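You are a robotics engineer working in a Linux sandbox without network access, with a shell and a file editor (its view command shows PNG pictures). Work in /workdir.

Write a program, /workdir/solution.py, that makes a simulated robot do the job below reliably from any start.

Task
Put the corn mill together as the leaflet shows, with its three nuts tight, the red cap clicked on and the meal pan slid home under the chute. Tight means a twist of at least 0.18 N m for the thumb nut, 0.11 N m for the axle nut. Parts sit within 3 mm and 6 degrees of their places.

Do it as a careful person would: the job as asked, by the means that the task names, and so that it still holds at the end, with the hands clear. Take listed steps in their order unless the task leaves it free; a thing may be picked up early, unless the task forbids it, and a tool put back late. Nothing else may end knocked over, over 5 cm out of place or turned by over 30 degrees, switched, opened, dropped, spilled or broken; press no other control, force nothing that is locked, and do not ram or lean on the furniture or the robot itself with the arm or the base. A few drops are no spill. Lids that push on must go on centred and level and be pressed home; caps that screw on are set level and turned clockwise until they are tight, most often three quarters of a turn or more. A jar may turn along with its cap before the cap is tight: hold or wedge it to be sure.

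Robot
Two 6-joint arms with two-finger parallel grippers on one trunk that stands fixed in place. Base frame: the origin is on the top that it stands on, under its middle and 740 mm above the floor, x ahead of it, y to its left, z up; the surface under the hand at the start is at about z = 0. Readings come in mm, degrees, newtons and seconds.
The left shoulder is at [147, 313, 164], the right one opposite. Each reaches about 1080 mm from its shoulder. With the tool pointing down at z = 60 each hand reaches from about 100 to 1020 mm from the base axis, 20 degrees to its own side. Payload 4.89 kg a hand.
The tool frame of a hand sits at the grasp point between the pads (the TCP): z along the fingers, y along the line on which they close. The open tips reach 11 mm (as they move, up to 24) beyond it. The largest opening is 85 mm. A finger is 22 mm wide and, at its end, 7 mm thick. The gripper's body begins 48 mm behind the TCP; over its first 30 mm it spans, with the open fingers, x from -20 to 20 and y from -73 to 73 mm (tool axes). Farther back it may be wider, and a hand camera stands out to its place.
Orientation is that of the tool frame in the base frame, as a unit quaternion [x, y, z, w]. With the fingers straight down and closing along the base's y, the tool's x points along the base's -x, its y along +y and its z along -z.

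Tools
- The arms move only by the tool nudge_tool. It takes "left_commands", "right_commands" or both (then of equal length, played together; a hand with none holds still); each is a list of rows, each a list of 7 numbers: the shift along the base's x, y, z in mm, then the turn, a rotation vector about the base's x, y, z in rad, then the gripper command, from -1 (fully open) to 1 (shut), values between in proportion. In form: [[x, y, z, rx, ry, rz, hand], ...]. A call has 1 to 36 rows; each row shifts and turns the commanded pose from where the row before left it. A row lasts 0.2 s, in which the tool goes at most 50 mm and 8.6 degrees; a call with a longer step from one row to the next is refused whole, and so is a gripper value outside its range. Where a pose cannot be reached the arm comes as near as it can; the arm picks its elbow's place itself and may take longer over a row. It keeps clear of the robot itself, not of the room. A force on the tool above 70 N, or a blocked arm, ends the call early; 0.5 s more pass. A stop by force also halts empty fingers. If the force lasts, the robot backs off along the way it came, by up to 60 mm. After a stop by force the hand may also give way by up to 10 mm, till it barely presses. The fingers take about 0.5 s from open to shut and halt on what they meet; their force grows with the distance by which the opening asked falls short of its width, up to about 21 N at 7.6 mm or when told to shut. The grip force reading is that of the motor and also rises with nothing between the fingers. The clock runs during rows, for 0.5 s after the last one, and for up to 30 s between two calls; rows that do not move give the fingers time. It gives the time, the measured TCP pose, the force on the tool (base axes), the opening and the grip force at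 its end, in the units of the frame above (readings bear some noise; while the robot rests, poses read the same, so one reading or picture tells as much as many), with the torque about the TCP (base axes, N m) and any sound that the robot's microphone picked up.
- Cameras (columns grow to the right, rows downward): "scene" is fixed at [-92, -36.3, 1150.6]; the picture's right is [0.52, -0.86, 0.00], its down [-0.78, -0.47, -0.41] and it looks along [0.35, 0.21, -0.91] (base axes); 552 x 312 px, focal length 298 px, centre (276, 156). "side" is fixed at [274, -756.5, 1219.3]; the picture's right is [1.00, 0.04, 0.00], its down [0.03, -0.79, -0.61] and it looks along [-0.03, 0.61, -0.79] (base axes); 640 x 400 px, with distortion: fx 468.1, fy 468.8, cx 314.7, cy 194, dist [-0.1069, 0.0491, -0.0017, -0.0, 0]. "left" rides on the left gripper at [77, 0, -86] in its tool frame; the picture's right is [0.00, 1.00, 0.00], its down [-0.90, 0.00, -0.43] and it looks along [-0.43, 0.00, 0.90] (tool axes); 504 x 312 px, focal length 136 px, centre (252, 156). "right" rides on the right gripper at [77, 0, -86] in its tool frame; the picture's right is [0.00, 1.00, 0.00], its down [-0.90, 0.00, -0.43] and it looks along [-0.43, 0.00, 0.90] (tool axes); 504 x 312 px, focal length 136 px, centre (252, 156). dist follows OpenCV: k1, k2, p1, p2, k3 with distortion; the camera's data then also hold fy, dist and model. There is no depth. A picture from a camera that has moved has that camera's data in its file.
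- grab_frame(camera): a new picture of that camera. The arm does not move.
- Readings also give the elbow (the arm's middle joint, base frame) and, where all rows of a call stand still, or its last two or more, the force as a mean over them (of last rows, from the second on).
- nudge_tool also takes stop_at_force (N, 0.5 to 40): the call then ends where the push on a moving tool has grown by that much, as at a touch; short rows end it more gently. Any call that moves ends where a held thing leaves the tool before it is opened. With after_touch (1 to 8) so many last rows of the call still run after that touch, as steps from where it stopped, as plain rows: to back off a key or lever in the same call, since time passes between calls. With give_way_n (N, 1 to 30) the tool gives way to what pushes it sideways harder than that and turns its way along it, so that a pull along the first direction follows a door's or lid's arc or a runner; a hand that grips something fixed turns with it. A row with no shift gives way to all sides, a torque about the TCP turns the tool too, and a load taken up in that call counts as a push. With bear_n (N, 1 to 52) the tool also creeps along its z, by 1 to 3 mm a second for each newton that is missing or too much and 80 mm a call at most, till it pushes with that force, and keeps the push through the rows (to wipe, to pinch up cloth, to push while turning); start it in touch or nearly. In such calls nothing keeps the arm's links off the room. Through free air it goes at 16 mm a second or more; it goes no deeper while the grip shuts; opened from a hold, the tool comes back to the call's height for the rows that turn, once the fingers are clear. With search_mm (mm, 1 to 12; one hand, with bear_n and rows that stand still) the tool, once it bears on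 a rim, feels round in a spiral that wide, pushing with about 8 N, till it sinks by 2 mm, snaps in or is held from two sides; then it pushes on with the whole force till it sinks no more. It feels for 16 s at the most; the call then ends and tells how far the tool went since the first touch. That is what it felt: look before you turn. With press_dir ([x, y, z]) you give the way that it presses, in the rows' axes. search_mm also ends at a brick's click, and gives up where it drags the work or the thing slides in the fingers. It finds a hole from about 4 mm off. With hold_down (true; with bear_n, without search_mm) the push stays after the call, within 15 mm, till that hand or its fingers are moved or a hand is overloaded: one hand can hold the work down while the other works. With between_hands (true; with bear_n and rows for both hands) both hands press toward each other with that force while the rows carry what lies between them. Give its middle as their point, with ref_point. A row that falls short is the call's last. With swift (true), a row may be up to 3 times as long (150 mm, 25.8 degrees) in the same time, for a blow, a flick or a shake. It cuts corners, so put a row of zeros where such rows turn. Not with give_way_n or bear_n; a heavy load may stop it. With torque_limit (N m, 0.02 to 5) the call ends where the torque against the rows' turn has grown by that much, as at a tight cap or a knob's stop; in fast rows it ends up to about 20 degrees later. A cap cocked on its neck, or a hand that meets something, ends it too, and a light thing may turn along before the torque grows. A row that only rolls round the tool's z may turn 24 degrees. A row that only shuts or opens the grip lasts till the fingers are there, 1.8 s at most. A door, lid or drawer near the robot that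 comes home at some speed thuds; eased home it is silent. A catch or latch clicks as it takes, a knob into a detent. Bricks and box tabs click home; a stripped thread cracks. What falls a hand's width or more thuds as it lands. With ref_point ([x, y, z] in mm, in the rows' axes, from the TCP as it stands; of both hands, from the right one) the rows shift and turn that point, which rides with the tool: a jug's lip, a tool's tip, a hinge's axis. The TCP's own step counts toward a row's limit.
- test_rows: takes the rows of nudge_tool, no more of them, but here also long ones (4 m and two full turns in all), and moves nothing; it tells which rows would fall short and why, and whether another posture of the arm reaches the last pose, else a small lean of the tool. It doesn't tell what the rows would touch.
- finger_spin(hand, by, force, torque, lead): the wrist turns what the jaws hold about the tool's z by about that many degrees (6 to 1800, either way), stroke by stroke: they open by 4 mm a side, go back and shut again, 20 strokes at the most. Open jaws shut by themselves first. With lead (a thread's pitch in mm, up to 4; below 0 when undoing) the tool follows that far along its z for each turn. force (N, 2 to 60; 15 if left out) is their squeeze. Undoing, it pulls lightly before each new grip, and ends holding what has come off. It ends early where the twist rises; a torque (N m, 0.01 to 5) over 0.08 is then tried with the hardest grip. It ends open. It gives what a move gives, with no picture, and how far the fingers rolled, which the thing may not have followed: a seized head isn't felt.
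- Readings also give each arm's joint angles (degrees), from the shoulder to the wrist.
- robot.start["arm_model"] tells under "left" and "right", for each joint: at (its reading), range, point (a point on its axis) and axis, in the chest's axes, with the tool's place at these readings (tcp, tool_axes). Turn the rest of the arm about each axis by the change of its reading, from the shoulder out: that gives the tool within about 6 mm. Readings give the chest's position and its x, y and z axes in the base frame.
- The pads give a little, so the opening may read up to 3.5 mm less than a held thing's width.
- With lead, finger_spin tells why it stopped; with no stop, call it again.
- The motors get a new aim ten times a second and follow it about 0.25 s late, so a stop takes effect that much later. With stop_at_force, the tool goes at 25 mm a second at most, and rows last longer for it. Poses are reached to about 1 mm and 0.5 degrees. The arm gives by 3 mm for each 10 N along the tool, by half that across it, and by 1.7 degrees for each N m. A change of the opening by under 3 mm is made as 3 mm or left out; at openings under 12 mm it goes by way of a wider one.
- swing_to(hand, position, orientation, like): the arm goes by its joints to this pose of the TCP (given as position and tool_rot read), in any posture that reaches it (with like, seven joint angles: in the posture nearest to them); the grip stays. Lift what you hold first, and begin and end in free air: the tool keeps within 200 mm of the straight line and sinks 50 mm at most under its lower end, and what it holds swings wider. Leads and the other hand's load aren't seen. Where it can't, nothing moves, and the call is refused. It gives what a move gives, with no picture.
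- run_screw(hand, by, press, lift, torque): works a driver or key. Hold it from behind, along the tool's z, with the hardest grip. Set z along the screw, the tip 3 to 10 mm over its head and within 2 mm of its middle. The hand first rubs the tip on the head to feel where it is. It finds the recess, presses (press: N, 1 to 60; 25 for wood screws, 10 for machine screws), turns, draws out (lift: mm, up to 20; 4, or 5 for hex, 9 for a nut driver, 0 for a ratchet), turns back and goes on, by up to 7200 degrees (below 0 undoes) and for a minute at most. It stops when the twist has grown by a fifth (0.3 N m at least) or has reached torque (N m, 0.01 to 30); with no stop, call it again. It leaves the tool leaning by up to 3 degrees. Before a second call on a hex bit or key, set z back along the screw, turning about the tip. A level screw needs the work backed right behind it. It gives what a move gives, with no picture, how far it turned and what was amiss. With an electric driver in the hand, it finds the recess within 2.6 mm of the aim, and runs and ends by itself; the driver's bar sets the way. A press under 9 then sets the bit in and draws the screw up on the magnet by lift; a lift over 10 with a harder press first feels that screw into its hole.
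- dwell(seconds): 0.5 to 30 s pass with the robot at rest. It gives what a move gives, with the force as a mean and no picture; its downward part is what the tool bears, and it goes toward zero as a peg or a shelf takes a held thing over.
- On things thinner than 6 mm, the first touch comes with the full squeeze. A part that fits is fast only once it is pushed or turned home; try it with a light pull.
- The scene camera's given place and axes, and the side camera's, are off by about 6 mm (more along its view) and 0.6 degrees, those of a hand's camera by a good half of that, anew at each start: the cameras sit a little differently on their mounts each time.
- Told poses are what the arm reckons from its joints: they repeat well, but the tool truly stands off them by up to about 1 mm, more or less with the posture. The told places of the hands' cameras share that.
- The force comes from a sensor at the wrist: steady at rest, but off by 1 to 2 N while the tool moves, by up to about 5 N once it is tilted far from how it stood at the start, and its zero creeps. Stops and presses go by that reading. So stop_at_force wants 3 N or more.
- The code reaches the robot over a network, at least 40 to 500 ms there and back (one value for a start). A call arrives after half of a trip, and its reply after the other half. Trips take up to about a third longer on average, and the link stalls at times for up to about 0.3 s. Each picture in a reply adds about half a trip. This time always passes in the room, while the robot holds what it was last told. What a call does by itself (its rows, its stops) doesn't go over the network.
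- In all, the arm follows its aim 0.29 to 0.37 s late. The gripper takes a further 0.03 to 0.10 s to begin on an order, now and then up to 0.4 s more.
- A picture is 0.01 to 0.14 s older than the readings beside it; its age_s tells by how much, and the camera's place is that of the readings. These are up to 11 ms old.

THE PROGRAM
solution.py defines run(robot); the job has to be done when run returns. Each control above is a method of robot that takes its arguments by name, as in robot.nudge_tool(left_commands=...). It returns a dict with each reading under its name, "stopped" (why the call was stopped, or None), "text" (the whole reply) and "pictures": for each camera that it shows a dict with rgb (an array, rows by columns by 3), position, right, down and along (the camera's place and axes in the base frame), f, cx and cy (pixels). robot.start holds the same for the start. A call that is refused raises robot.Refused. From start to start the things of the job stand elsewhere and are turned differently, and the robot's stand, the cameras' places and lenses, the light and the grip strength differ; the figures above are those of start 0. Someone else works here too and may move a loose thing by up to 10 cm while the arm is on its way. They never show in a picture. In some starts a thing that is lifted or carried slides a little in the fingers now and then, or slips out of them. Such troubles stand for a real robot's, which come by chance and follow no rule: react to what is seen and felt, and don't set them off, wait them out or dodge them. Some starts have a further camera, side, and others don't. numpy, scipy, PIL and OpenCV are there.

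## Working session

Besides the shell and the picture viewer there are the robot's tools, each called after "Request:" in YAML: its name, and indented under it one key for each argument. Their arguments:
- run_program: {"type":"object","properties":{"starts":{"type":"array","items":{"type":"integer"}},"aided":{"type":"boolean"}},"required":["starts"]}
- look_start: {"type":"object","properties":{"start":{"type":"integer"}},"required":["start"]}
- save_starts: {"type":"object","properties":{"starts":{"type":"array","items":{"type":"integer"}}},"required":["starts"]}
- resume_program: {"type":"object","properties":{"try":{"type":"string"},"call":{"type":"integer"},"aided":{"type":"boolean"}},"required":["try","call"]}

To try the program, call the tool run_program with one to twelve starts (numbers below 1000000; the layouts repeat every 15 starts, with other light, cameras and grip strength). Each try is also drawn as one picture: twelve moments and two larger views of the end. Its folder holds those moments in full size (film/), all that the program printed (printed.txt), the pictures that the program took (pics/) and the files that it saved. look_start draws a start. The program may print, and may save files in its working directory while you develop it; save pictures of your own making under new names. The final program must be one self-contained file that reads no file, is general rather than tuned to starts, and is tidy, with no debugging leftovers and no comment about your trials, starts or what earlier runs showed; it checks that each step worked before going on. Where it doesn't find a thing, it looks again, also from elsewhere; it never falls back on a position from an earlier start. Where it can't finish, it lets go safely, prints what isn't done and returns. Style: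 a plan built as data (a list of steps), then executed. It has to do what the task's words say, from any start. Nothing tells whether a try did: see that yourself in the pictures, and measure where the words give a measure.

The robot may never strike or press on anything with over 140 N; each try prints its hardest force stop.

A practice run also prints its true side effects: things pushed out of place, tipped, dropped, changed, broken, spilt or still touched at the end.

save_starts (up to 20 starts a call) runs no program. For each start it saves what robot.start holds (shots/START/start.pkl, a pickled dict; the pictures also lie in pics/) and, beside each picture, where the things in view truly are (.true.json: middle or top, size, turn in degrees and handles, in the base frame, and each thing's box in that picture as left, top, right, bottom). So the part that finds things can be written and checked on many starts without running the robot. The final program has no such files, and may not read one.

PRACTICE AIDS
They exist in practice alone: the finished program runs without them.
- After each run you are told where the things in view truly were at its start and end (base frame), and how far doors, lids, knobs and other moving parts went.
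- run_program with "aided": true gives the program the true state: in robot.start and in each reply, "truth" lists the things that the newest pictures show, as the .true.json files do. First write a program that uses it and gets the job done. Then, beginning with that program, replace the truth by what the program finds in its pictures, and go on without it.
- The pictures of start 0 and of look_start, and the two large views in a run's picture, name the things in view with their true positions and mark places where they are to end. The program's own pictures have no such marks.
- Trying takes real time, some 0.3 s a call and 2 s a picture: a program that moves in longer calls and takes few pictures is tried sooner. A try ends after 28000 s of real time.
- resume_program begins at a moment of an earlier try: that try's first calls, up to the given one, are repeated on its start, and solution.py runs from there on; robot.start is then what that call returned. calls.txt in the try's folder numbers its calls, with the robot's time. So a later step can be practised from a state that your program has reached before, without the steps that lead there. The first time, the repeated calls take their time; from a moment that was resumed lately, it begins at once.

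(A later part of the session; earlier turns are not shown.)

```bash
cd /workdir && ls && wc -l src/* && cat ed.py && cat build.py
```

```text
a.txt
b.txt
ba0.py
build.py
cal018.pkl
d1.py
dev
devlib.py
e1.py
ed.py
efit.py
eq.py
kin.py
lay.py
lint.py
m0.txt
m1.txt
m2.txt
millfit.pkl
millfit.py
mills.pkl
mk.py
mk2.sh
mkstate.py
mock.py
partfit.py
pics
pr.py
pr2.py
pr3.py
pr4.py
pr5.py
pr6.py
pr7.py
pr8.py
runs
selfan.py
selffit.py
shots
solution.py
src
src_ctx10a
src_ctx11a
src_ctx11b
src_ctx3
src_ctx4
src_ctx5
src_ctx6
src_ctx7a
src_ctx7b
src_ctx8a
src_ctx9a
src_ctx9b
start0
t1.py
t2.py
t3.py
t4.py
t5.py
t6.py
t7.py
t8.py
t_kin.py
tidy1.py
tl.py
tools.py
u1.py
u2.py
v
vt.py
w1.py
w10.py
w11.py
w12.py
w13.py
w14.py
w15.py
w16.py
w17.py
w18.py
w19.py
w2.py
w20.py
w21.py
w22.py
w23.py
w24.py
w25.py
w26.py
w27.py
w28.py
w29.py
w3.py
w30.py
w31.py
w32.py
w33.py
w34.py
w35.py
w36.py
w37.py
w38.py
w4.py
w5.py
w6.py
w7.py
w8.py
w9.py
  123 src/10_geometry.py
  214 src/20_parts.py
  249 src/30_arm.py
  124 src/32_grasp.py
  352 src/35_vision.py
   91 src/40_robot.py
  286 src/50_cell.py
  262 src/60_carry.py
  266 src/70_fit.py
   85 src/80_plan.py
 2052 total
def sub(f,a,b,n=1):
    f=next(g for g in __import__('glob').glob('/workdir/src/*.py') if g.split('/')[-1].startswith(f)) if f[0].isdigit() else f
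    s=open(f).read(); assert s.count(a)>=1,(f,a); assert n is None or s.count(a)==n,(f,a,s.count(a)); open(f,'w').write(s.replace(a,b))
"""build.py [dev files...]: solution.py = src/*.py (+ dev files)"""
import glob,sys
s=''.join(open(f).read() for f in sorted(glob.glob('/workdir/src/*.py')))
for f in sys.argv[1:]: s+='\n\n'+open(f).read()
open('/workdir/solution.py','w').write(s); compile(s,'solution.py','exec'); print(len(s.splitlines()),'lines')
```

```bash
cd /workdir && cat src/10* src/20* src/30* src/32*
```

```text
"""Puts the corn mill together in the order of its leaflet.

The hand cameras are calibrated on the mill's fixed body. Every part is then looked for,
measured from close by, gripped, measured again in the fingers and fitted by feel, and each
step is checked before the next begins. Lengths are in mm, angles in degrees, poses are
4 x 4 matrices in the robot's base frame.
"""
import itertools
from dataclasses import dataclass, field, replace

import cv2
import numpy as np
from scipy.spatial.transform import Rotation


class Setback(Exception):
    """A step went wrong in a way that another attempt may put right."""


class Stuck(Exception):
    """The job cannot go on."""


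# ---------------------------------------------------------------- geometry

UP = np.array([0.0, 0.0, 1.0])


def pose(at=(0, 0, 0), yaw=0.0, pitch=0.0):
    """The frame at a point, turned about z and then about its own y."""
    (cy, cp), (sy, sp) = np.cos(np.radians([yaw, pitch])), np.sin(np.radians([yaw, pitch]))
    return np.array([[cy * cp, -sy, cy * sp, at[0]], [sy * cp, cy, sy * sp, at[1]],
                     [-sp, 0, cp, at[2]], [0, 0, 0, 1.0]])


def small_pose(six):
    """The frame given by a shift and a rotation vector in degrees."""
    frame = pose(six[:3])
    frame[:3, :3] = cv2.Rodrigues(np.radians(np.array(six[3:6], float)))[0]
    return frame


def inverse(frame):
    return np.linalg.inv(frame)


def carry(frame, points):
    """Points given in a frame, as they lie outside it."""
    return np.asarray(points, float) @ frame[:3, :3].T + frame[:3, 3]


def shifted(frame, by):
    return pose(by) @ frame


def raised(frame, by):
    return shifted(frame, (0, 0, by))


def yaw_of(frame):
    return np.degrees(np.arctan2(-frame[0, 1], frame[1, 1]))


def lean_of(frame):
    """The angle between the frame's z and straight up."""
    return np.degrees(np.arccos(np.clip(frame[2, 2], -1, 1)))


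def length(vectors):
    return np.sqrt((np.asarray(vectors) ** 2).sum(-1))


def unit(vectors):
    return vectors / np.maximum(length(vectors), 1e-9)[..., None]


def gap(a, b):
    """The level distance between two frames."""
    return float(length(a[:2, 3] - b[:2, 3]))


def turn_between(a, b):
    """The rotation vector (rad, base axes) that takes frame a to frame b."""
    return Rotation.from_matrix(b[:3, :3] @ a[:3, :3].T).as_rotvec()


def line(a, b, step, turn=8.0):
    """Evenly spaced poses after a, up to and including b."""
    shift, spin = b[:3, 3] - a[:3, 3], turn_between(a, b)
    count = int(np.ceil(max(length(shift) / step, np.degrees(length(spin)) / turn, 1)))
    share = np.arange(1, count + 1)[:, None] / count
    frames = np.tile(np.eye(4), (count, 1, 1))
    frames[:, :3, :3] = Rotation.from_rotvec(share * spin).as_matrix() @ a[:3, :3]
    frames[:, :3, 3] = a[:3, 3] + share * shift
    return frames


def drum(radius, z0, z1, at=(0, 0), top=None, wall=np.inf):
    """An upright cylinder, cone or tube, in the form that depth_off takes."""
    return (*at, 0, 0, radius, radius if top is None else top, z0, z1, wall)


def block(x0, x1, y0, y1, z0, z1):
    """An upright box, in the form that depth_off takes."""
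    return ((x0 + x1) / 2, (y0 + y1) / 2, abs(x1 - x0) / 2, abs(y1 - y0) / 2, 0, 0, z0, z1, np.inf)


def depth_off(solids, points):
    """The signed distance of points from the nearest of the solids."""
    x, y, half_x, half_y, r0, r1, z0, z1, wall = np.array(solids, float).T
    px, py, pz = (points[..., k, None] for k in range(3))
    dx, dy = abs(px - x) - half_x, abs(py - y) - half_y
    radius = r0 + (r1 - r0) * np.clip((pz - z0) / (z1 - z0), 0, 1)
    side = np.hypot(np.maximum(dx, 0), np.maximum(dy, 0)) + np.minimum(np.maximum(dx, dy), 0) - radius
    side, end = np.maximum(side, -side - wall), np.maximum(z0 - pz, pz - z1)
    return (np.hypot(np.maximum(side, 0), np.maximum(end, 0)) + np.minimum(np.maximum(side, end), 0)).min(-1)


def off_segment(points, a, b):
    """The distance of points from the straight stretch between a and b."""
    along = b - a
    share = np.clip(((points - a) * along).sum(-1) / (along * along).sum(-1), 0, 1)
    return length(points - a - share[..., None] * along)


# ---------------------------------------------------------------- how things look

# Weights on red, green and blue (with the table at 1, 1, 1) under which a colour stands out by about 1.
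# WOOD tells lit wood from shadow and is blind to the grain; NOT_BLACK is the same for all but the darkest shades.
TINTS = np.array([[-2.2, 3.05, -0.85], [1.85, -2.6, 0.75], [0, 1.8, -1.8], [0, -2.4, 2.4],
                  [-0.65, -0.65, -0.65], [0.65, 0.65, 0.65], [2.2, 0, -0.93], [1.0, 1.0, 0]], np.float32)
TINT_RANGES = [(0, 1), (0, 1), (0, 1), (0, 1), (-1.95, 0.05), (0, 2), (0.8, 1.6), (0.4, 1.5)]
GREEN, RED, YELLOW, PALE, DARK, LIGHT, WOOD, NOT_BLACK = range(8)
FAR_SIDE, ALL_ROUND, NEAR_SIDE = -1, 0, 1


def edge_rows(points, normals, z, tint, shows):
    """Level edge points as rows (x, y, z, normal x, normal y, tint, side on which the edge shows)."""
    ones = np.ones((len(points), 1))
    return np.hstack([points, z * ones, normals * ones, tint * ones, shows * ones])


def circle(radius, z, tint, shows=FAR_SIDE, at=(0, 0), arc=(0, 360)):
    """A round edge; a negative radius makes it the rim of a hole."""
    count = int(np.clip(abs(radius) * np.radians(arc[1] - arc[0]) / 2.5, 16, 60))
    angles = np.radians(np.linspace(*arc, 2 * count + 1)[1::2])
    normals = np.stack([np.cos(angles), np.sin(angles)], -1)
    return edge_rows(at + abs(radius) * normals, np.sign(radius) * normals, z, tint, shows)


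def sides(corners, z, tint, shows=FAR_SIDE, trim=2.0):
    """The straight edges between corners, with the face on their left."""
    rows = []
    for a, b in zip(np.array(corners, float), np.array(corners[1:], float)):
        along, count = unit(b - a), int(np.clip(length(b - a) / 3, 7, 40))
        points = np.linspace(a + trim * along, b - trim * along, count)
        rows.append(edge_rows(points, (along[1], -along[0]), z, tint, shows))
    return np.vstack(rows)


def oblong(x0, x1, y0, y1):
    return [(x0, y0), (x1, y0), (x1, y1), (x0, y1), (x0, y0)]


def round_hole(radius, z, at=(0, 0)):
    return circle(-radius, z, LIGHT, ALL_ROUND, at)


def square_hole(z, half=8.0):
    return sides(oblong(-half, half, -half, half)[::-1], z, LIGHT, ALL_ROUND)


def band(x0, x1, half, z, tint, shows=ALL_ROUND):
    """The two long edges of a bar that lies along x."""
    corners = oblong(x0, x1, -half, half)
    return np.vstack([sides(ends, z, tint, shows, trim=1.2) for ends in (corners[:2], corners[2:4])])


def flanks(radius, x0, x1, axis, tint):
    """The outline along a cylinder that lies along x, with its axis at that height."""
    return np.vstack([band(x0, x1, 0.97 * radius, axis - shows * radius / 4, tint, shows)
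                      for shows in (FAR_SIDE, NEAR_SIDE)])


def butt(radius, x, axis, tint, showing=(FAR_SIDE, NEAR_SIDE)):
    """The outline across the end of such a cylinder."""
    ends = np.sign(x) * np.array([(abs(x), -radius / 2), (abs(x), radius / 2)])
    return np.vstack([sides(ends, axis - shows * 0.95 * radius, tint, shows, trim=0) for shows in showing])


def both_ways(corners, z, tint, shows=FAR_SIDE):
    """Straight edges, and the same ones half a turn round."""
    return np.vstack([sides(way * np.array(corners), z, tint, shows) for way in (1, -1)])


def ears(start, z, tint):
    """The two ears by which a part sits on the studs."""
    return both_ways(oblong(start, 102, -14, 14)[:4], z, tint)


# ---------------------------------------------------------------- the mill and its parts

@dataclass
class Hold:
    """How a part is gripped: its width there, the height of the finger tips, and the choices of (x, yaw) on it."""
    width: float
    low: float
    spots: tuple = tuple((0, yaw) for yaw in range(0, 360, 15))


@dataclass(eq=False)
class Kind:
    """A sort of thing. Its origin lies at its foot; it looks the same every period degrees, 0 if it is round.

    A part that has fallen over is a kind of its own: it becomes another, whose pose in it is given, by a quarter turn.
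    """
    name: str
    period: float
    hold: Hold
    solids: list
    edges: list
    count: int = 1
    becomes: "Kind" = None
    turn: np.ndarray = None

    def __post_init__(self):
        self.edges, self.part = np.vstack(self.edges), self.becomes.part if self.becomes else self
        self.upright = self.turn @ self.becomes.upright if self.becomes else pose()
        x, y, half_x, half_y, r0, r1, _, z1, _ = np.array(self.solids, float).T
        self.height = z1.max()
        self.radius = (np.hypot(abs(x) + half_x, abs(y) + half_y) + np.maximum(r0, r1)).max()
        self.extent = np.hypot(self.radius, self.height)
        self.any_way_round = self.radius < 45 and not self.becomes
        grid = np.mgrid[-108:109:12, -48:49:12, 4:self.height:8].reshape(3, -1).T
        inside = grid[depth_off([(*solid[:-1], np.inf) for solid in self.solids], grid) < 1]
        self.balls = np.c_[inside, np.full(len(inside), 7.0)]


@dataclass(eq=False)
class Thing:
    """Something seen: how well it matched, how far off its pose may be, and whether it may have toppled."""
    kind: Kind
    pose: np.ndarray
    match: float = 1.0
    doubt: float = 1.0
    upset: bool = False


STUD_SPAN = 88.0
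MILL = Kind("mill", 360, None,
            [block(-112, 55, -75, 75, 0, 10), drum(30, 10, 50), drum(46.5, 50, 63), drum(46.5, 63, 81, wall=7),
             block(-69, -40, -14, 14, 50, 69), drum(4, 63, 186),
             *(block(-14, 14, way * 42, way * 102, 64, 80) for way in (1, -1)),
             *(drum(3, 80, 116, (0, way * STUD_SPAN)) for way in (1, -1))],
            [sides(oblong(-111.5, 54.5, -74.5, 74.5), 10, GREEN, trim=4),
             both_ways([(13.5, 50), (13.5, 101.3), (-13.5, 101.3), (-13.5, 50)], 80, GREEN),
             circle(46.5, 81, GREEN, arc=(-65, 65)), circle(-39.7, 81, LIGHT, ALL_ROUND)])
LEAFLET = Kind("leaflet", 360, None,
               [block(15 * step, 193 - 6 * step, -211, 211, 29.5 * step, 29.5 * (step + 1)) for step in range(9)],
               [sides([(14, 210), (0, 210), (0, -210), (14, -210)], 0, PALE, ALL_ROUND)])
PAN = Kind("meal pan", 180, Hold(56, 14, ((-18, 0), (18, 180), (-12, 0), (12, 180), (0, 0), (0, 180))),
           [block(-33, 33, -28, 28, 0, 32)], [sides(oblong(-33, 33, -28, 28), 32, PALE, ALL_ROUND, trim=9)])
THRUST_RING = Kind("thrust ring", 0, Hold(28, 1.5), [drum(14, 0, 8)],
                   [circle(13.9, 7.5, YELLOW), round_hole(4.3, 8.3), circle(13.4, 0.7, YELLOW, NEAR_SIDE)])
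SLEEVE = Kind("square drive sleeve", 90, Hold(16, 60, ((0, 0), (0, 90), (0, 180), (0, 270))),
              [drum(15, 0, 3), block(-8, 8, -8, 8, 0, 100)],
              [sides(oblong(-8, 8, -8, 8), 100, PALE, ALL_ROUND), round_hole(4.3, 100), circle(15.1, 3, PALE)])
CONE = Kind("cone burr", 90, Hold(52, 1.5), [drum(26, 0, 24, top=17)],
            [circle(25.5, 1.5, DARK, ALL_ROUND), square_hole(24)])
WORM = Kind("feed worm", 90, Hold(35, 22), [drum(17.5, 0, 38)], [circle(18.1, 36.8, PALE), square_hole(38)])
BURR_RING = Kind("burr ring", 180, Hold(28, 1.5, ((-62, 0), (62, 180))),
                 [drum(47, 0, 12), block(-102, 102, -14, 14, 0, 12)],
                 [circle(47, 12, PALE, arc=(22, 158)), circle(47, 12, PALE, arc=(202, 338)), ears(48, 12, PALE),
                  circle(-23, 12, PALE, ALL_ROUND), *(round_hole(3.7, 12, (way * STUD_SPAN, 0)) for way in (1, -1))])
HOPPER = Kind("corn hopper", 180, Hold(28, 0.8, ((-78, 0), (78, 180))),
              [drum(30, 0, 25, top=39), drum(39, 25, 55, top=50, wall=4), block(-102, 102, -14, 14, 0, 5)],
              [circle(49.7, 55, RED), ears(55, 5, RED), both_ways([(102, -14), (102, 14)], 0.5, RED, NEAR_SIDE)])
SPACER = Kind("stud spacer", 0, Hold(20, 1.5), [drum(10, 0, 8)],
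              [circle(10, 7.5, DARK), round_hole(3.6, 8), circle(9.8, 0.7, DARK, NEAR_SIDE)], count=2)
THUMB_NUT = Kind("thumb nut", 0, Hold(28, 5), [drum(14, 0, 15)],
                 [circle(13.6, 14.3, YELLOW), round_hole(2.9, 15.2), circle(12.9, 6, YELLOW, NEAR_SIDE)], count=2)
COLLAR = Kind("spacing collar", 90, Hold(32, 5), [drum(16, 0, 16)], [circle(16, 16, PALE), square_hole(16)])
PIN_SPAN = 100.0
CRANK = Kind("mill crank", 360, Hold(34, 6, ((0, 0), (0, 180))),
             [drum(17, 0, 20), drum(19, 0, 21, (-60, 0)), block(-60, 100, -8, 8, 0, 9), drum(12.5, 0, 9, (PIN_SPAN, 0)),
              drum(4.5, 9, 58.5, (PIN_SPAN, 0))],
             [circle(16.7, 20, GREEN, arc=(35, 145)), circle(16.7, 20, GREEN, arc=(215, 325)), square_hole(20),
              circle(18.5, 20.5, GREEN, at=(-60, 0), arc=(35, 325)),
              circle(12.5, 9, GREEN, at=(PIN_SPAN, 0), arc=(-130, 130)),
              sides([(22, -8), (88, -8)], 9, GREEN), sides([(88, 8), (22, 8)], 9, GREEN)])
AXLE_NUT = Kind("axle nut", 0, Hold(34, 5), [drum(17, 0, 20)],
                [circle(16.1, 19.4, DARK), circle(16.4, 1, DARK, NEAR_SIDE)])
GRIP = Kind("crank grip", 0, Hold(27, 20), [drum(13.5, 0, 40)], [circle(-3.5, 40, NOT_BLACK, ALL_ROUND)])
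CAP = Kind("grip cap", 0, Hold(18, 3), [drum(9, 0, 11), drum(7, 11, 14)],
           [circle(9, 11, RED), circle(8.5, 0.5, RED, NEAR_SIDE)])
PARTS = [HOPPER, BURR_RING, CRANK, PAN, CONE, WORM, COLLAR, SLEEVE, AXLE_NUT, THUMB_NUT, THRUST_RING, SPACER, CAP, GRIP]
LOOKALIKE = {THRUST_RING: THUMB_NUT, THUMB_NUT: THRUST_RING, WORM: COLLAR, COLLAR: WORM}


# ---------------------------------------------------------------- parts that have fallen over

def lying(kind, period, grip_at, edges):
    """A round part that lies on its side, with its foot toward -x."""
    half, radius = kind.height / 2, kind.hold.width / 2
    return Kind(f"fallen {kind.name}", period, Hold(2 * radius, 1.5, ((grip_at, 0), (grip_at, 180))),
                [block(-half, half, -radius, radius, 0, 2 * radius)], edges,
                becomes=kind, turn=pose((-half, 0, radius), pitch=90))


def upturned(fallen, grip_at, edges):
    """A round part that stands on its head, and is laid on its side first."""
    height, radius = fallen.part.height, fallen.hold.width / 2
    return Kind(f"upturned {fallen.part.name}", 30, Hold(2 * radius, 1.5, ((grip_at, 0), (grip_at, 180))),
                [drum(radius, 0, height)], edges, becomes=fallen, turn=pose((-radius, 0, height / 2), pitch=90))


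FALLEN_SLEEVE = Kind("fallen sleeve", 360, Hold(16, 2.5, tuple((x, yaw) for x in (0, -20, 20) for yaw in (0, 180))),
                     [block(-50, 50, -8, 8, 0, 21), block(-50, -47, -13, 13, 0, 29)],
                     [*(band(x, x + 32, 8, 18.4 - 0.07 * x, PALE) for x in (-46, -14, 18)),
                      sides([(50, -8), (50, 8)], 16, PALE, ALL_ROUND),
                      sides([(-48.7, 12), (-48.7, -12)], 27, PALE, ALL_ROUND, trim=0),
                      *(sides([(-45.7, y), (-45.7, y + 4)], 24, PALE, ALL_ROUND, trim=0) for y in (-14, 10))],
                     becomes=SLEEVE, turn=pose((-50, 0, 15), pitch=94))
< truncated lines 324-413 >
...n2(FOREARM * np.sin(j3), UPPER_ARM + FOREARM * np.cos(j3))
        j4 = j2 + j3 + np.pi / 2 - np.arctan2((link * ahead).sum(1), link[:, 2])
        j5 = np.arccos((z * inward).sum(1))
        j6 = np.arctan2(sign * (np.cross(z, link) * x).sum(1), -(link * x).sum(1))
        joints = np.degrees(np.stack([-sign * heading, j2, j3, j4, j5, j6], -1))
        joints[~((joints > JOINT_LOW) & (joints < JOINT_HIGH)).all(1)] = np.nan
    return joints


def limbs(bones):
    """An arm's links as capsules (start, end, radius): those at its shoulder, then the outer ones."""
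    base, inward, elbow = bones["base"], bones["inward"], bones["elbow"]
    shoulder, w1, w2, w3 = base + 138 * inward, bones["wrist1"], bones["wrist2"], bones["wrist3"]
    inner = [(base - 164 * UP, base, 60), (base + 15 * inward, shoulder, 69),
             (shoulder, shoulder + 60 * bones["upper"], 66), (shoulder, shoulder + UPPER_ARM * bones["upper"], 53)]
    outer = [(elbow + 25 * inward, elbow + 146 * inward, 66), (elbow, w1, 40), (w1 - 15 * inward, w2, 40),
             (w2 - 20 * bones["link"], w3, 40), (w3 - 20 * bones["z"], w3 + 97 * bones["z"], 40)]
    return inner, outer


def balls_along(capsules):
    """Capsules as rows of balls, one row for each posture."""
    rows = []
    for a, b, radius in capsules:
        count = int(length(b - a).max() / (0.8 * radius)) + 2
        centres = np.linspace(a, b, count, axis=1)
        rows.append(np.concatenate([centres, np.full_like(centres[..., :1], radius)], -1))
    return np.concatenate(rows, 1)


def balls_at(tools, balls):
    """Balls given in the tool frame, for each tool pose."""
    centres = np.einsum("nij,kj->nki", tools[:, :3, :3], balls[:, :3]) + tools[:, None, :3, 3]
    return np.concatenate([centres, np.broadcast_to(balls[:, 3:], centres[..., :1].shape)], -1)


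def whole_arm(side, joints):
    """One posture of an arm with its hand, as capsules."""
    bones = skeleton(side, joints)
    hand = [((0, -40, -60), (0, 40, -60), 40), ((0, -45, -10), (0, 45, -10), 30), ((-30, 0, -100), (80, 0, -95), 28)]
    hand = [(carry(bones["tool"][0], a), carry(bones["tool"][0], b), radius) for a, b, radius in hand]
    inner, outer = limbs(bones)
    return [(a[0], b[0], radius) for a, b, radius in inner + outer] + hand


# ---------------------------------------------------------------- keeping clear

ROOM = np.array([[-420, -860], [790, 860]])
JOINT_COST = np.array([1, 1, 1, 0.5, 0.5, 0.3])
TRAVEL_HEIGHT = 150.0
WIDE_BERTH, NARROW_BERTH, LEEWAY = 20.0, 5.0, 8.0
SIDESTEPS = ((80, 0, 0), (-80, 0, 0), (0, 80, 0), (0, -80, 0))


def effort(start, end):
    """How much an arm has to move between two postures."""
    return length((end - start) * JOINT_COST)


@dataclass
class Space:
    """What one arm has to keep clear of: the table, the things on it and, less some leeway, the robot itself."""
    side: str
    things: list
    other_joints: np.ndarray
    leeway: float = 0.0

    def clearance(self, joints, opening, load=None):
        """The room to spare for each posture, negative where it collides; load is balls in the tool frame."""
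        spare = np.full(len(joints), -np.inf)
        valid = np.isfinite(joints).all(1)
        if not valid.any():
            return spare
        bones = skeleton(self.side, joints[valid])
        inner, outer = limbs(bones)
        gripper = hand_balls(opening)
        own = gripper if load is None else np.vstack([gripper, load])
        hand = balls_at(bones["tool"], own)
        front = np.concatenate([hand, balls_along(outer[2:])], 1)
        shoulder = balls_along(inner[1:])
        balls = np.concatenate([front, balls_along(outer[:2]), shoulder], 1)
        centres, radii = balls[..., :3], balls[..., 3]
        order = np.arange(balls.shape[1])
        is_hand, is_shoulder = order < len(own), order >= balls.shape[1] - shoulder.shape[1]
        kept = radii + np.select([order < len(gripper), is_hand], [HAND_MARGIN, 0], LINK_MARGIN)
        body = [off_segment(group[..., :3], a[:, None], b[:, None]) - kept[:, :group.shape[1]] - radius
                for group, capsules in ((front, inner), (hand, outer[:2])) for a, b, radius in capsules]
        body += [off_segment(centres, a, b) - kept - radius
                 for a, b, radius in whole_arm(OTHER[self.side], self.other_joints) + [(*POLE, 25)]]
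        body += [depth_off(STAND, centres) - radii - STAND_MARGIN,
                 depth_off(BASES, front[..., :3]) - kept[:, :front.shape[1]]]
        least = np.min([room.min(1) for room in body], 0) + self.leeway
        least = np.where(least < 0, least, 2 * least + 4)
        walls = np.minimum(centres[..., :2] - ROOM[0], ROOM[1] - centres[..., :2]).min(-1) - radii
        least = np.minimum(least, np.minimum(walls.min(1), (centres[..., 2] - radii)[:, PAD_BALLS:].min(1) - 4))
        kept = radii + np.select([is_hand, is_shoulder], [0, -SHOULDER_PADDING], 8)
        for thing in self.things:
            local = carry(inverse(thing.pose), centres)
            near = length(local) < thing.kind.extent + radii + 60
            room = np.full(radii.shape, 50.0)
            room[near] = depth_off(thing.kind.solids, local[near]) - kept[near] - thing.doubt
            least = np.minimum(least, np.where(is_shoulder & (room > 0), 50, room).min(1))
        spare[valid] = least
        return spare

    def room_at(self, tools, opening, load=None):
        return self.clearance(joints_for(self.side, tools), opening, load)

    def sweep(self, start, goal):
        """Joint angles from start to goal, in steps that a row can make."""
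        tools = skeleton(self.side, np.linspace(start, goal, 25))["tool"]
        shift = length(np.diff(tools[:, :3, 3], axis=0)).max() / 42
        turn = max(np.degrees(length(turn_between(a, b))) for a, b in zip(tools, tools[1:])) / 7.5
        return np.linspace(start, goal, int(24 * max(shift, turn)) + 2)

    def stops_near(self, end, far_end, berth):
        """The postures by way of which a path may leave one of its ends."""
        tool = skeleton(self.side, end)["tool"][0]
        tools = [frame for rise in (40, 100, 180) for frame in (raised(tool, rise), tool @ pose((0, 0, -rise)))]
        stops = list(joints_for(self.side, tools + [shifted(tool, by) for by in SIDESTEPS if berth < WIDE_BERTH]))
        for (out, z), share in itertools.product(((280, 380), (400, 200), (400, 330), (560, 330)), (0, 0.5)):
            stops.append(posture(self.side, 0, out, z))
            stops[-1][[0, 5]] = (end + share * (far_end - end))[[0, 5]]
        return stops

    def route(self, start, goal, opening, load=None, berth=WIDE_BERTH):
        """Tool poses of a free path between two postures, by way of others if need be; None if there is none."""
        if length(goal - start) < 1:
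            return []
        ends = self.clearance(np.array([start, goal]), opening, load)
        if ends[1] < -3:
            return None
        end_points, known = skeleton(self.side, [start, goal])["tool"][:, :3, 3], {}
        floor = min(*end_points[:, 2], TRAVEL_HEIGHT) - 5
        stops = [start, goal, *self.stops_near(start, goal, berth), *self.stops_near(goal, start, berth)]

        def leg(i, j):
            if (i, j) not in known:
                steps = self.sweep(stops[i], stops[j])
                fine = np.linspace(stops[i], stops[j], 2 * len(steps) - 1)
                tools = skeleton(self.side, fine)["tool"]
                away = length(tools[:, None, :3, 3] - end_points)
                wanted = np.minimum(ends - 2 + berth / 130 * away, berth).min(1)
                free = tools[:, 2, 3].min() > floor and (self.clearance(fine, opening, load) > wanted).all()
                known[i, j] = steps[1:] if free else None
            return known[i, j]

        usable = 2 + np.flatnonzero(self.clearance(np.array(stops[2:]), opening, load) > NARROW_BERTH)
        chains = [(0, *via, 1) for count in range(3) for via in itertools.permutations(usable, count)]
        chains.sort(key=lambda chain: sum(effort(stops[i], stops[j]) + 5 for i, j in zip(chain, chain[1:])))
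        for chain in chains:
            pairs = list(zip(chain, chain[1:]))
            if all(leg(*pair) is not None for pair in pairs[:1] + pairs[:0:-1]):
                return skeleton(self.side, np.vstack([leg(*pair) for pair in pairs]))["tool"]
        return self.route(start, goal, opening, load, NARROW_BERTH) if berth > NARROW_BERTH else None


def posture(side, heading, out, z):
    """The joint angles with the tool down, that far out along a heading (positive outward) and that high."""
    sign = SIDES[side]
    joints = joints_for(side, pose((60 + out, (420 - ARM_OFFSET) * sign, z), 0, 180))[0]
    joints[0] = -heading
    return joints


def robot_balls(side, joints, other_joints, opening):
    """What of the robot may show in a hand camera's picture, as balls: its body and arms, then that hand's fingers."""
    balls = [[(0, 0, 20, 52), (20, 0, 75, 42), (-40, 0, 75, 42), (-90, 0, 75, 42)]]
    balls.append(balls_along([(POLE[0][None], POLE[1][None], 25)])[0])
    balls.append(balls_along([(a[None], b[None], radius) for a, b, radius in whole_arm(OTHER[side], other_joints)])[0])
    bones, fingers = skeleton(side, joints), hand_balls(opening)
    inner, outer = limbs(bones)
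    balls.append(balls_along(inner + outer[:2])[0])
    return np.vstack(balls), balls_at(bones["tool"], fingers[fingers[:, 2] > -90])[0]


# ---------------------------------------------------------------- choosing a grasp

FINGER_ROOM, BACKING = 7.0, 110.0
TILTS = (0, -10, 10, -17, 17, -24, 24, -32, 32, -40, 40)
RIGHTING_TILTS = (45, -45, 32, -32, 58, -58)
PARKS = ((45, 400), (10, 400), (90, 280), (160, 280))


def parked(side, heading=45, out=400):
    return posture(side, heading, out, 380)


def grasps(kind, tilt=0.0):
    """Tool poses in a part's frame; a hand that leans by tilt, about its closing line, grips near the middle."""
    hold, side, slope = kind.hold, 1 if tilt >= 0 else -1, np.radians(abs(tilt))
    tool = pose(pitch=180 + tilt)
    lowest = carry(tool, (-side * PAD_HALF_WIDTH, 0, tip_reach(hold.width)))
    overhang = min((PAD_HALF_WIDTH + (4 if tilt and kind.height <= 20 else 0)) * np.cos(slope),
                   min(kind.height / 3, 5) / max(np.tan(slope), 1e-6))
    tool = shifted(tool, (side * overhang, 0, hold.low) - lowest)
    spots = hold.spots
    if tilt:
        nearest = min(abs(x) for x, _ in spots)
        spots = sorted({(x, (yaw + turn) % 360) for x, yaw in spots for turn in (0, 180) if abs(x) == nearest})
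    return np.array([pose((x, 0, 0), yaw) @ tool for x, yaw in spots])


def open_width(kind):
    return kind.hold.width + 2 * FINGER_ROOM


def alike(kind, frame):
    """The poses in which a part looks as it does in this one."""
    return np.array([frame @ pose(yaw=yaw) for yaw in np.arange(0, 360, kind.period or 15)])


def room_along(space, tools, shifts, opening):
    """The least room over the shifts, for an array of tool poses."""
    single, where = np.unique(tools.reshape(-1, 16).round(3) + 0.0, axis=0, return_inverse=True)
    single, room = single.reshape(-1, 4, 4), np.full(len(single), np.inf)
    for by in shifts:
        free = room > 0
        room[free] = np.minimum(room[free], space.room_at(shifted(single[free], by), opening))
    return room[where.ravel()].reshape(tools.shape[:-2])


def rises(top):
    """Shifts straight up, from none to top."""
    return [(0, 0, z) for z in np.linspace(0, top, int(top / 35) + 2)]


def room_over(space, tools, opening):
    """The room for leaving tool poses of one lean straight up (first row) and along the tool's axis (second row)."""
    straight = room_along(space, tools, rises(70), opening)
    if lean_of(tools[0]) > 175:
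        return np.array([straight, straight])
    backed = [space.room_at(tools @ pose((0, 0, -back)), opening) for back in np.linspace(0, BACKING, 5)]
    return np.array([straight, np.min(backed, 0)])


def hover(space, tool, opening):
    """The free pose from which a hand comes to a tool pose.

    It lies straight over it, up to the height that clears every loose part, unless a leaning hand has more room
    along its axis.
    """
    straight, backward = room_over(space, tool[None], opening)[:, 0]
    if min(backward, 10) > max(straight, -2):
        return tool @ pose((0, 0, -BACKING))
    poses = np.array([raised(tool, rise) for rise in np.linspace(0, max(TRAVEL_HEIGHT - tool[2, 3], 70), 8)])
    return poses[np.flatnonzero(space.room_at(poses, opening) > 0).max(initial=3)]


def toward(start, goal, rise):
    """The pose that lies so much higher than start, on the straight way to a higher goal."""
    way = goal[:3, 3] - start[:3, 3]
    return shifted(start, way * rise / way[2]) if way[2] > rise else raised(start, rise)


@dataclass
class Carry:
    """A way to move a part: by which arm, with the other in which posture, by which grasp and to where."""
    thing: Thing
    side: str
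    park: np.ndarray
    grasp: np.ndarray
    goal: np.ndarray
    worth: float

    def likeness(self, other):
        """From 0 for another part or arm to 1 for much the same grasp."""
        if self.thing.kind is not other.thing.kind or self.side != other.side:
            return 0.0
        same_lean = abs(lean_of(self.grasp) - lean_of(other.grasp)) < 1
        return 1.0 if same_lean and np.degrees(length(turn_between(self.grasp, other.grasp))) < 40 else 0.3


def carries(thing, things, joints, goals, shifts, tilt=0.0, all_round=False):
    """The ways to take a part to one of the goals, which it nears by the shifts.

    With all_round, the hand needs room at every goal that its wrist can turn to.
    """
    kind, choices, found = thing.kind, grasps(thing.kind, tilt), []
    for side, (heading, out) in itertools.product(SIDES, PARKS):
        park = parked(OTHER[side], heading, out)
        space = Space(side, [other for other in things if other is not thing], park)
        at_part = room_over(space, thing.pose @ choices, open_width(kind)).max(0)
        usable, at_part = choices[at_part > 0], at_part[at_part > 0]
        if not len(usable):
            continue
        at_goal = room_along(space, goals[:, None] @ usable, shifts, open_width(kind))
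        if all_round:
            at_goal = np.minimum(at_goal, np.where(np.isfinite(at_goal), at_goal, np.inf).min(0))
        start = joints_for(side, thing.pose @ usable)
        end = joints_for(side, goals[:, None] @ usable).reshape(*at_goal.shape, 6)
        cost = (effort(joints[side], start) + effort(start, end) + effort(joints[OTHER[side]], park)
                + 10 * np.maximum(start[:, 1] - 35, 0))
        worth = np.minimum(at_part, 10) + np.minimum(at_goal, 10) / 2 - cost / 100
        worth = np.where(at_goal > 0, worth, -np.inf)
        found += [Carry(thing, side, park, grasp, goals[column.argmax()], column.max())
                  for grasp, column in zip(usable, worth.T) if column.max() > -np.inf]
    return found
```

```bash
cd /workdir && sed -n 195,214p src/20*; sed -n 1,75p src/30*
```

```text
                     [block(-50, 50, -8, 8, 0, 21), block(-50, -47, -13, 13, 0, 29)],
                     [*(band(x, x + 32, 8, 18.4 - 0.07 * x, PALE) for x in (-46, -14, 18)),
                      sides([(50, -8), (50, 8)], 16, PALE, ALL_ROUND),
                      sides([(-48.7, 12), (-48.7, -12)], 27, PALE, ALL_ROUND, trim=0),
                      *(sides([(-45.7, y), (-45.7, y + 4)], 24, PALE, ALL_ROUND, trim=0) for y in (-14, 10))],
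                     becomes=SLEEVE, turn=pose((-50, 0, 15), pitch=94))
FALLEN_WORM = lying(WORM, 180, 0, [flanks(15, -19, 19, 17.5, PALE), *(butt(17, x, 17.5, PALE) for x in (-19, 19))])
FALLEN_GRIP = lying(GRIP, 180, 0,
                    [flanks(13, -18, 18, 13.5, WOOD), *(butt(11.5, x, 13.5, WOOD, [FAR_SIDE]) for x in (-20, 20))])
FALLEN_NUT = lying(THUMB_NUT, 360, 4,
                   [flanks(13.6, -1.5, 7.5, 14, YELLOW), butt(13.6, 7.5, 14, YELLOW), butt(8, -7.5, 14, YELLOW),
                    *(sides([(-1.5, y), (-1.5, y - 3)], 22, YELLOW, ALL_ROUND, trim=0) for y in (13, -10))])
FALLEN_CAP = lying(CAP, 360, 2, [flanks(9, -7, 5, 9, RED), butt(9, -7, 9, RED), butt(7.5, 7, 9, RED)])
UPTURNED_NUT = upturned(FALLEN_NUT, -3,
                        [circle(13.6, 8.5, YELLOW), round_hole(3.2, 15), circle(13, 0.7, YELLOW, NEAR_SIDE)])
UPTURNED_CAP = upturned(FALLEN_CAP, 1.5, [circle(8.7, 14, RED), round_hole(3.5, 14), circle(8.7, 2, RED, NEAR_SIDE)])
FALLEN = [FALLEN_SLEEVE, FALLEN_WORM, FALLEN_GRIP, FALLEN_NUT, FALLEN_CAP, UPTURNED_NUT, UPTURNED_CAP]
# The parts that look much the same whichever way up they are: their exact shape, their bore and their colour.
STUBBY = {THUMB_NUT: ([drum(7.7, 0, 5.5), drum(14, 5.5, 15)], drum(2.8, -1, 16), YELLOW),
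          CAP: ([drum(9, 0, 11), drum(9, 11, 14, top=5.4)], drum(4.1, -1, 10), RED)}


# ---------------------------------------------------------------- the robot's shape

SIDES = {"left": 1, "right": -1}
OTHER = {"left": "right", "right": "left"}
JOINT_LOW = np.array([-165, -90, 8, -60, 12, -170])
JOINT_HIGH = np.array([165, 105, 160, 268, 165, 170])
UPPER_ARM, FOREARM, ARM_OFFSET, WRIST_LINK, TOOL_LENGTH = 425, 392, 134, 100, 242
FULL_OPENING, PAD_HALF_WIDTH, PAD_BALLS = 85.0, 11.0, 16
CAMERA_AT = np.array([77.0, 0, -86])
STAND = [drum(55, 0, 45), block(-115, 55, -22, 22, 45, 105)]
BASES = [drum(68, 0, 70, (60, y), top=80) for y in (420, -420)]
POLE = np.array([-15.0, 0, 100]), np.array([-220.0, 0, 800])
LINK_MARGIN, HAND_MARGIN, STAND_MARGIN, SHOULDER_PADDING = 25.0, 20.0, 10.0, 8.0


def tip_reach(opening):
    """How far the finger tips lie beyond the TCP."""
    return np.sqrt(57.5 ** 2 - (opening / 2 - 5.5) ** 2) - 33


def hand_balls(opening):
    """The gripper as balls (x, y, z, radius) in the tool frame; the pads come first."""
    tip, half = tip_reach(opening), opening / 2
    signs = list(itertools.product((1, -1), repeat=2))
    balls = [(5 * i, j * (half + 6.3), tip - z, 6.3) for i, j in signs for z in (6.3, 15, 24, 33)]
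    links = (((half + 21, tip - 48), (55 + 0.06 * opening, -62 - 0.22 * opening), 10, 9.5),
             ((half + 8, tip - 44), (14, -78), 11, 8))
    for start, end, x, radius in links:
        balls += [(i * x, j * y, z, radius) for i, j in signs for y, z in np.linspace(start, end, 4)]
    balls += [(0, y, z, 19) for y, z in ((-10, -65), (10, -65), (-22, -82), (22, -82), (-45, -82), (45, -82))]
    balls += [(24 * np.cos(a), 24 * np.sin(a), -105, 15) for a in np.arange(8) * np.pi / 4]
    balls += [(-40, j * 8, -96 + i * 8, 14) for i, j in signs]
    balls += [(82 + i * 9, j * 9, -95 - i * 4, 15) for i, j in signs]
    return np.array(balls + [(52, 0, -110, 10), (0, 0, -135, 39)], float)


def skeleton(side, joints):
    """The points and axes of an arm for rows of joint angles, and its tool poses."""
    j1, j2, j3, j4, j5, j6 = np.radians(np.atleast_2d(joints)).T[..., None]
    sign, zero = SIDES[side], np.zeros_like(j1)
    ahead = np.hstack([np.cos(j1), -sign * np.sin(j1), zero])
    inward = np.hstack([-np.sin(j1), -sign * np.cos(j1), zero])

    def leaning(angle):
        return np.sin(angle) * ahead + np.cos(angle) * UP

    base = np.array([60.0, 420 * sign, 164]) + zero
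    elbow = base + 7 * inward + UPPER_ARM * leaning(j2)
    wrist1 = elbow + FOREARM * leaning(j2 + j3)
    wrist2 = wrist1 + (ARM_OFFSET - 7) * inward
    link = leaning(j2 + j3 - j4 + np.pi / 2)
    wrist3 = wrist2 + WRIST_LINK * link
    z = np.cos(j5) * inward + np.sin(j5) * leaning(j2 + j3 - j4 + np.pi)
    x = -np.cos(j6) * link + sign * np.sin(j6) * np.cross(z, link)
    tool = np.tile(np.eye(4), (len(z), 1, 1))
    tool[:, :3] = np.stack([x, np.cross(z, x), z, wrist3 + TOOL_LENGTH * z], -1)
    return dict(base=base, inward=inward, upper=leaning(j2), elbow=elbow, wrist1=wrist1,
                wrist2=wrist2, wrist3=wrist3, link=link, z=z, tool=tool)


def joints_for(side, tools):
    """The elbow-up joint angles for tool poses; NaN where there are none in range."""
    tools = np.asarray(tools).reshape(-1, 4, 4)
    sign, x, z = SIDES[side], tools[:, :3, 0], tools[:, :3, 2]
    wrist = tools[:, :3, 3] - TOOL_LENGTH * z - [60, 420 * sign, 164]
    with np.errstate(invalid="ignore"):
        heading = np.arctan2(wrist[:, 1], wrist[:, 0]) + sign * np.arcsin(ARM_OFFSET / length(wrist[:, :2]))
        ahead = np.stack([np.cos(heading), np.sin(heading), 0 * heading], -1)
        inward = sign * np.cross(ahead, UP)
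        link = unit(sign * np.cross(inward, z))
        wrist = wrist - WRIST_LINK * link
        out, up = (wrist * ahead).sum(1), wrist[:, 2]
        j3 = np.arccos((out ** 2 + up ** 2 - UPPER_ARM ** 2 - FOREARM ** 2) / (2 * UPPER_ARM * FOREARM))
```

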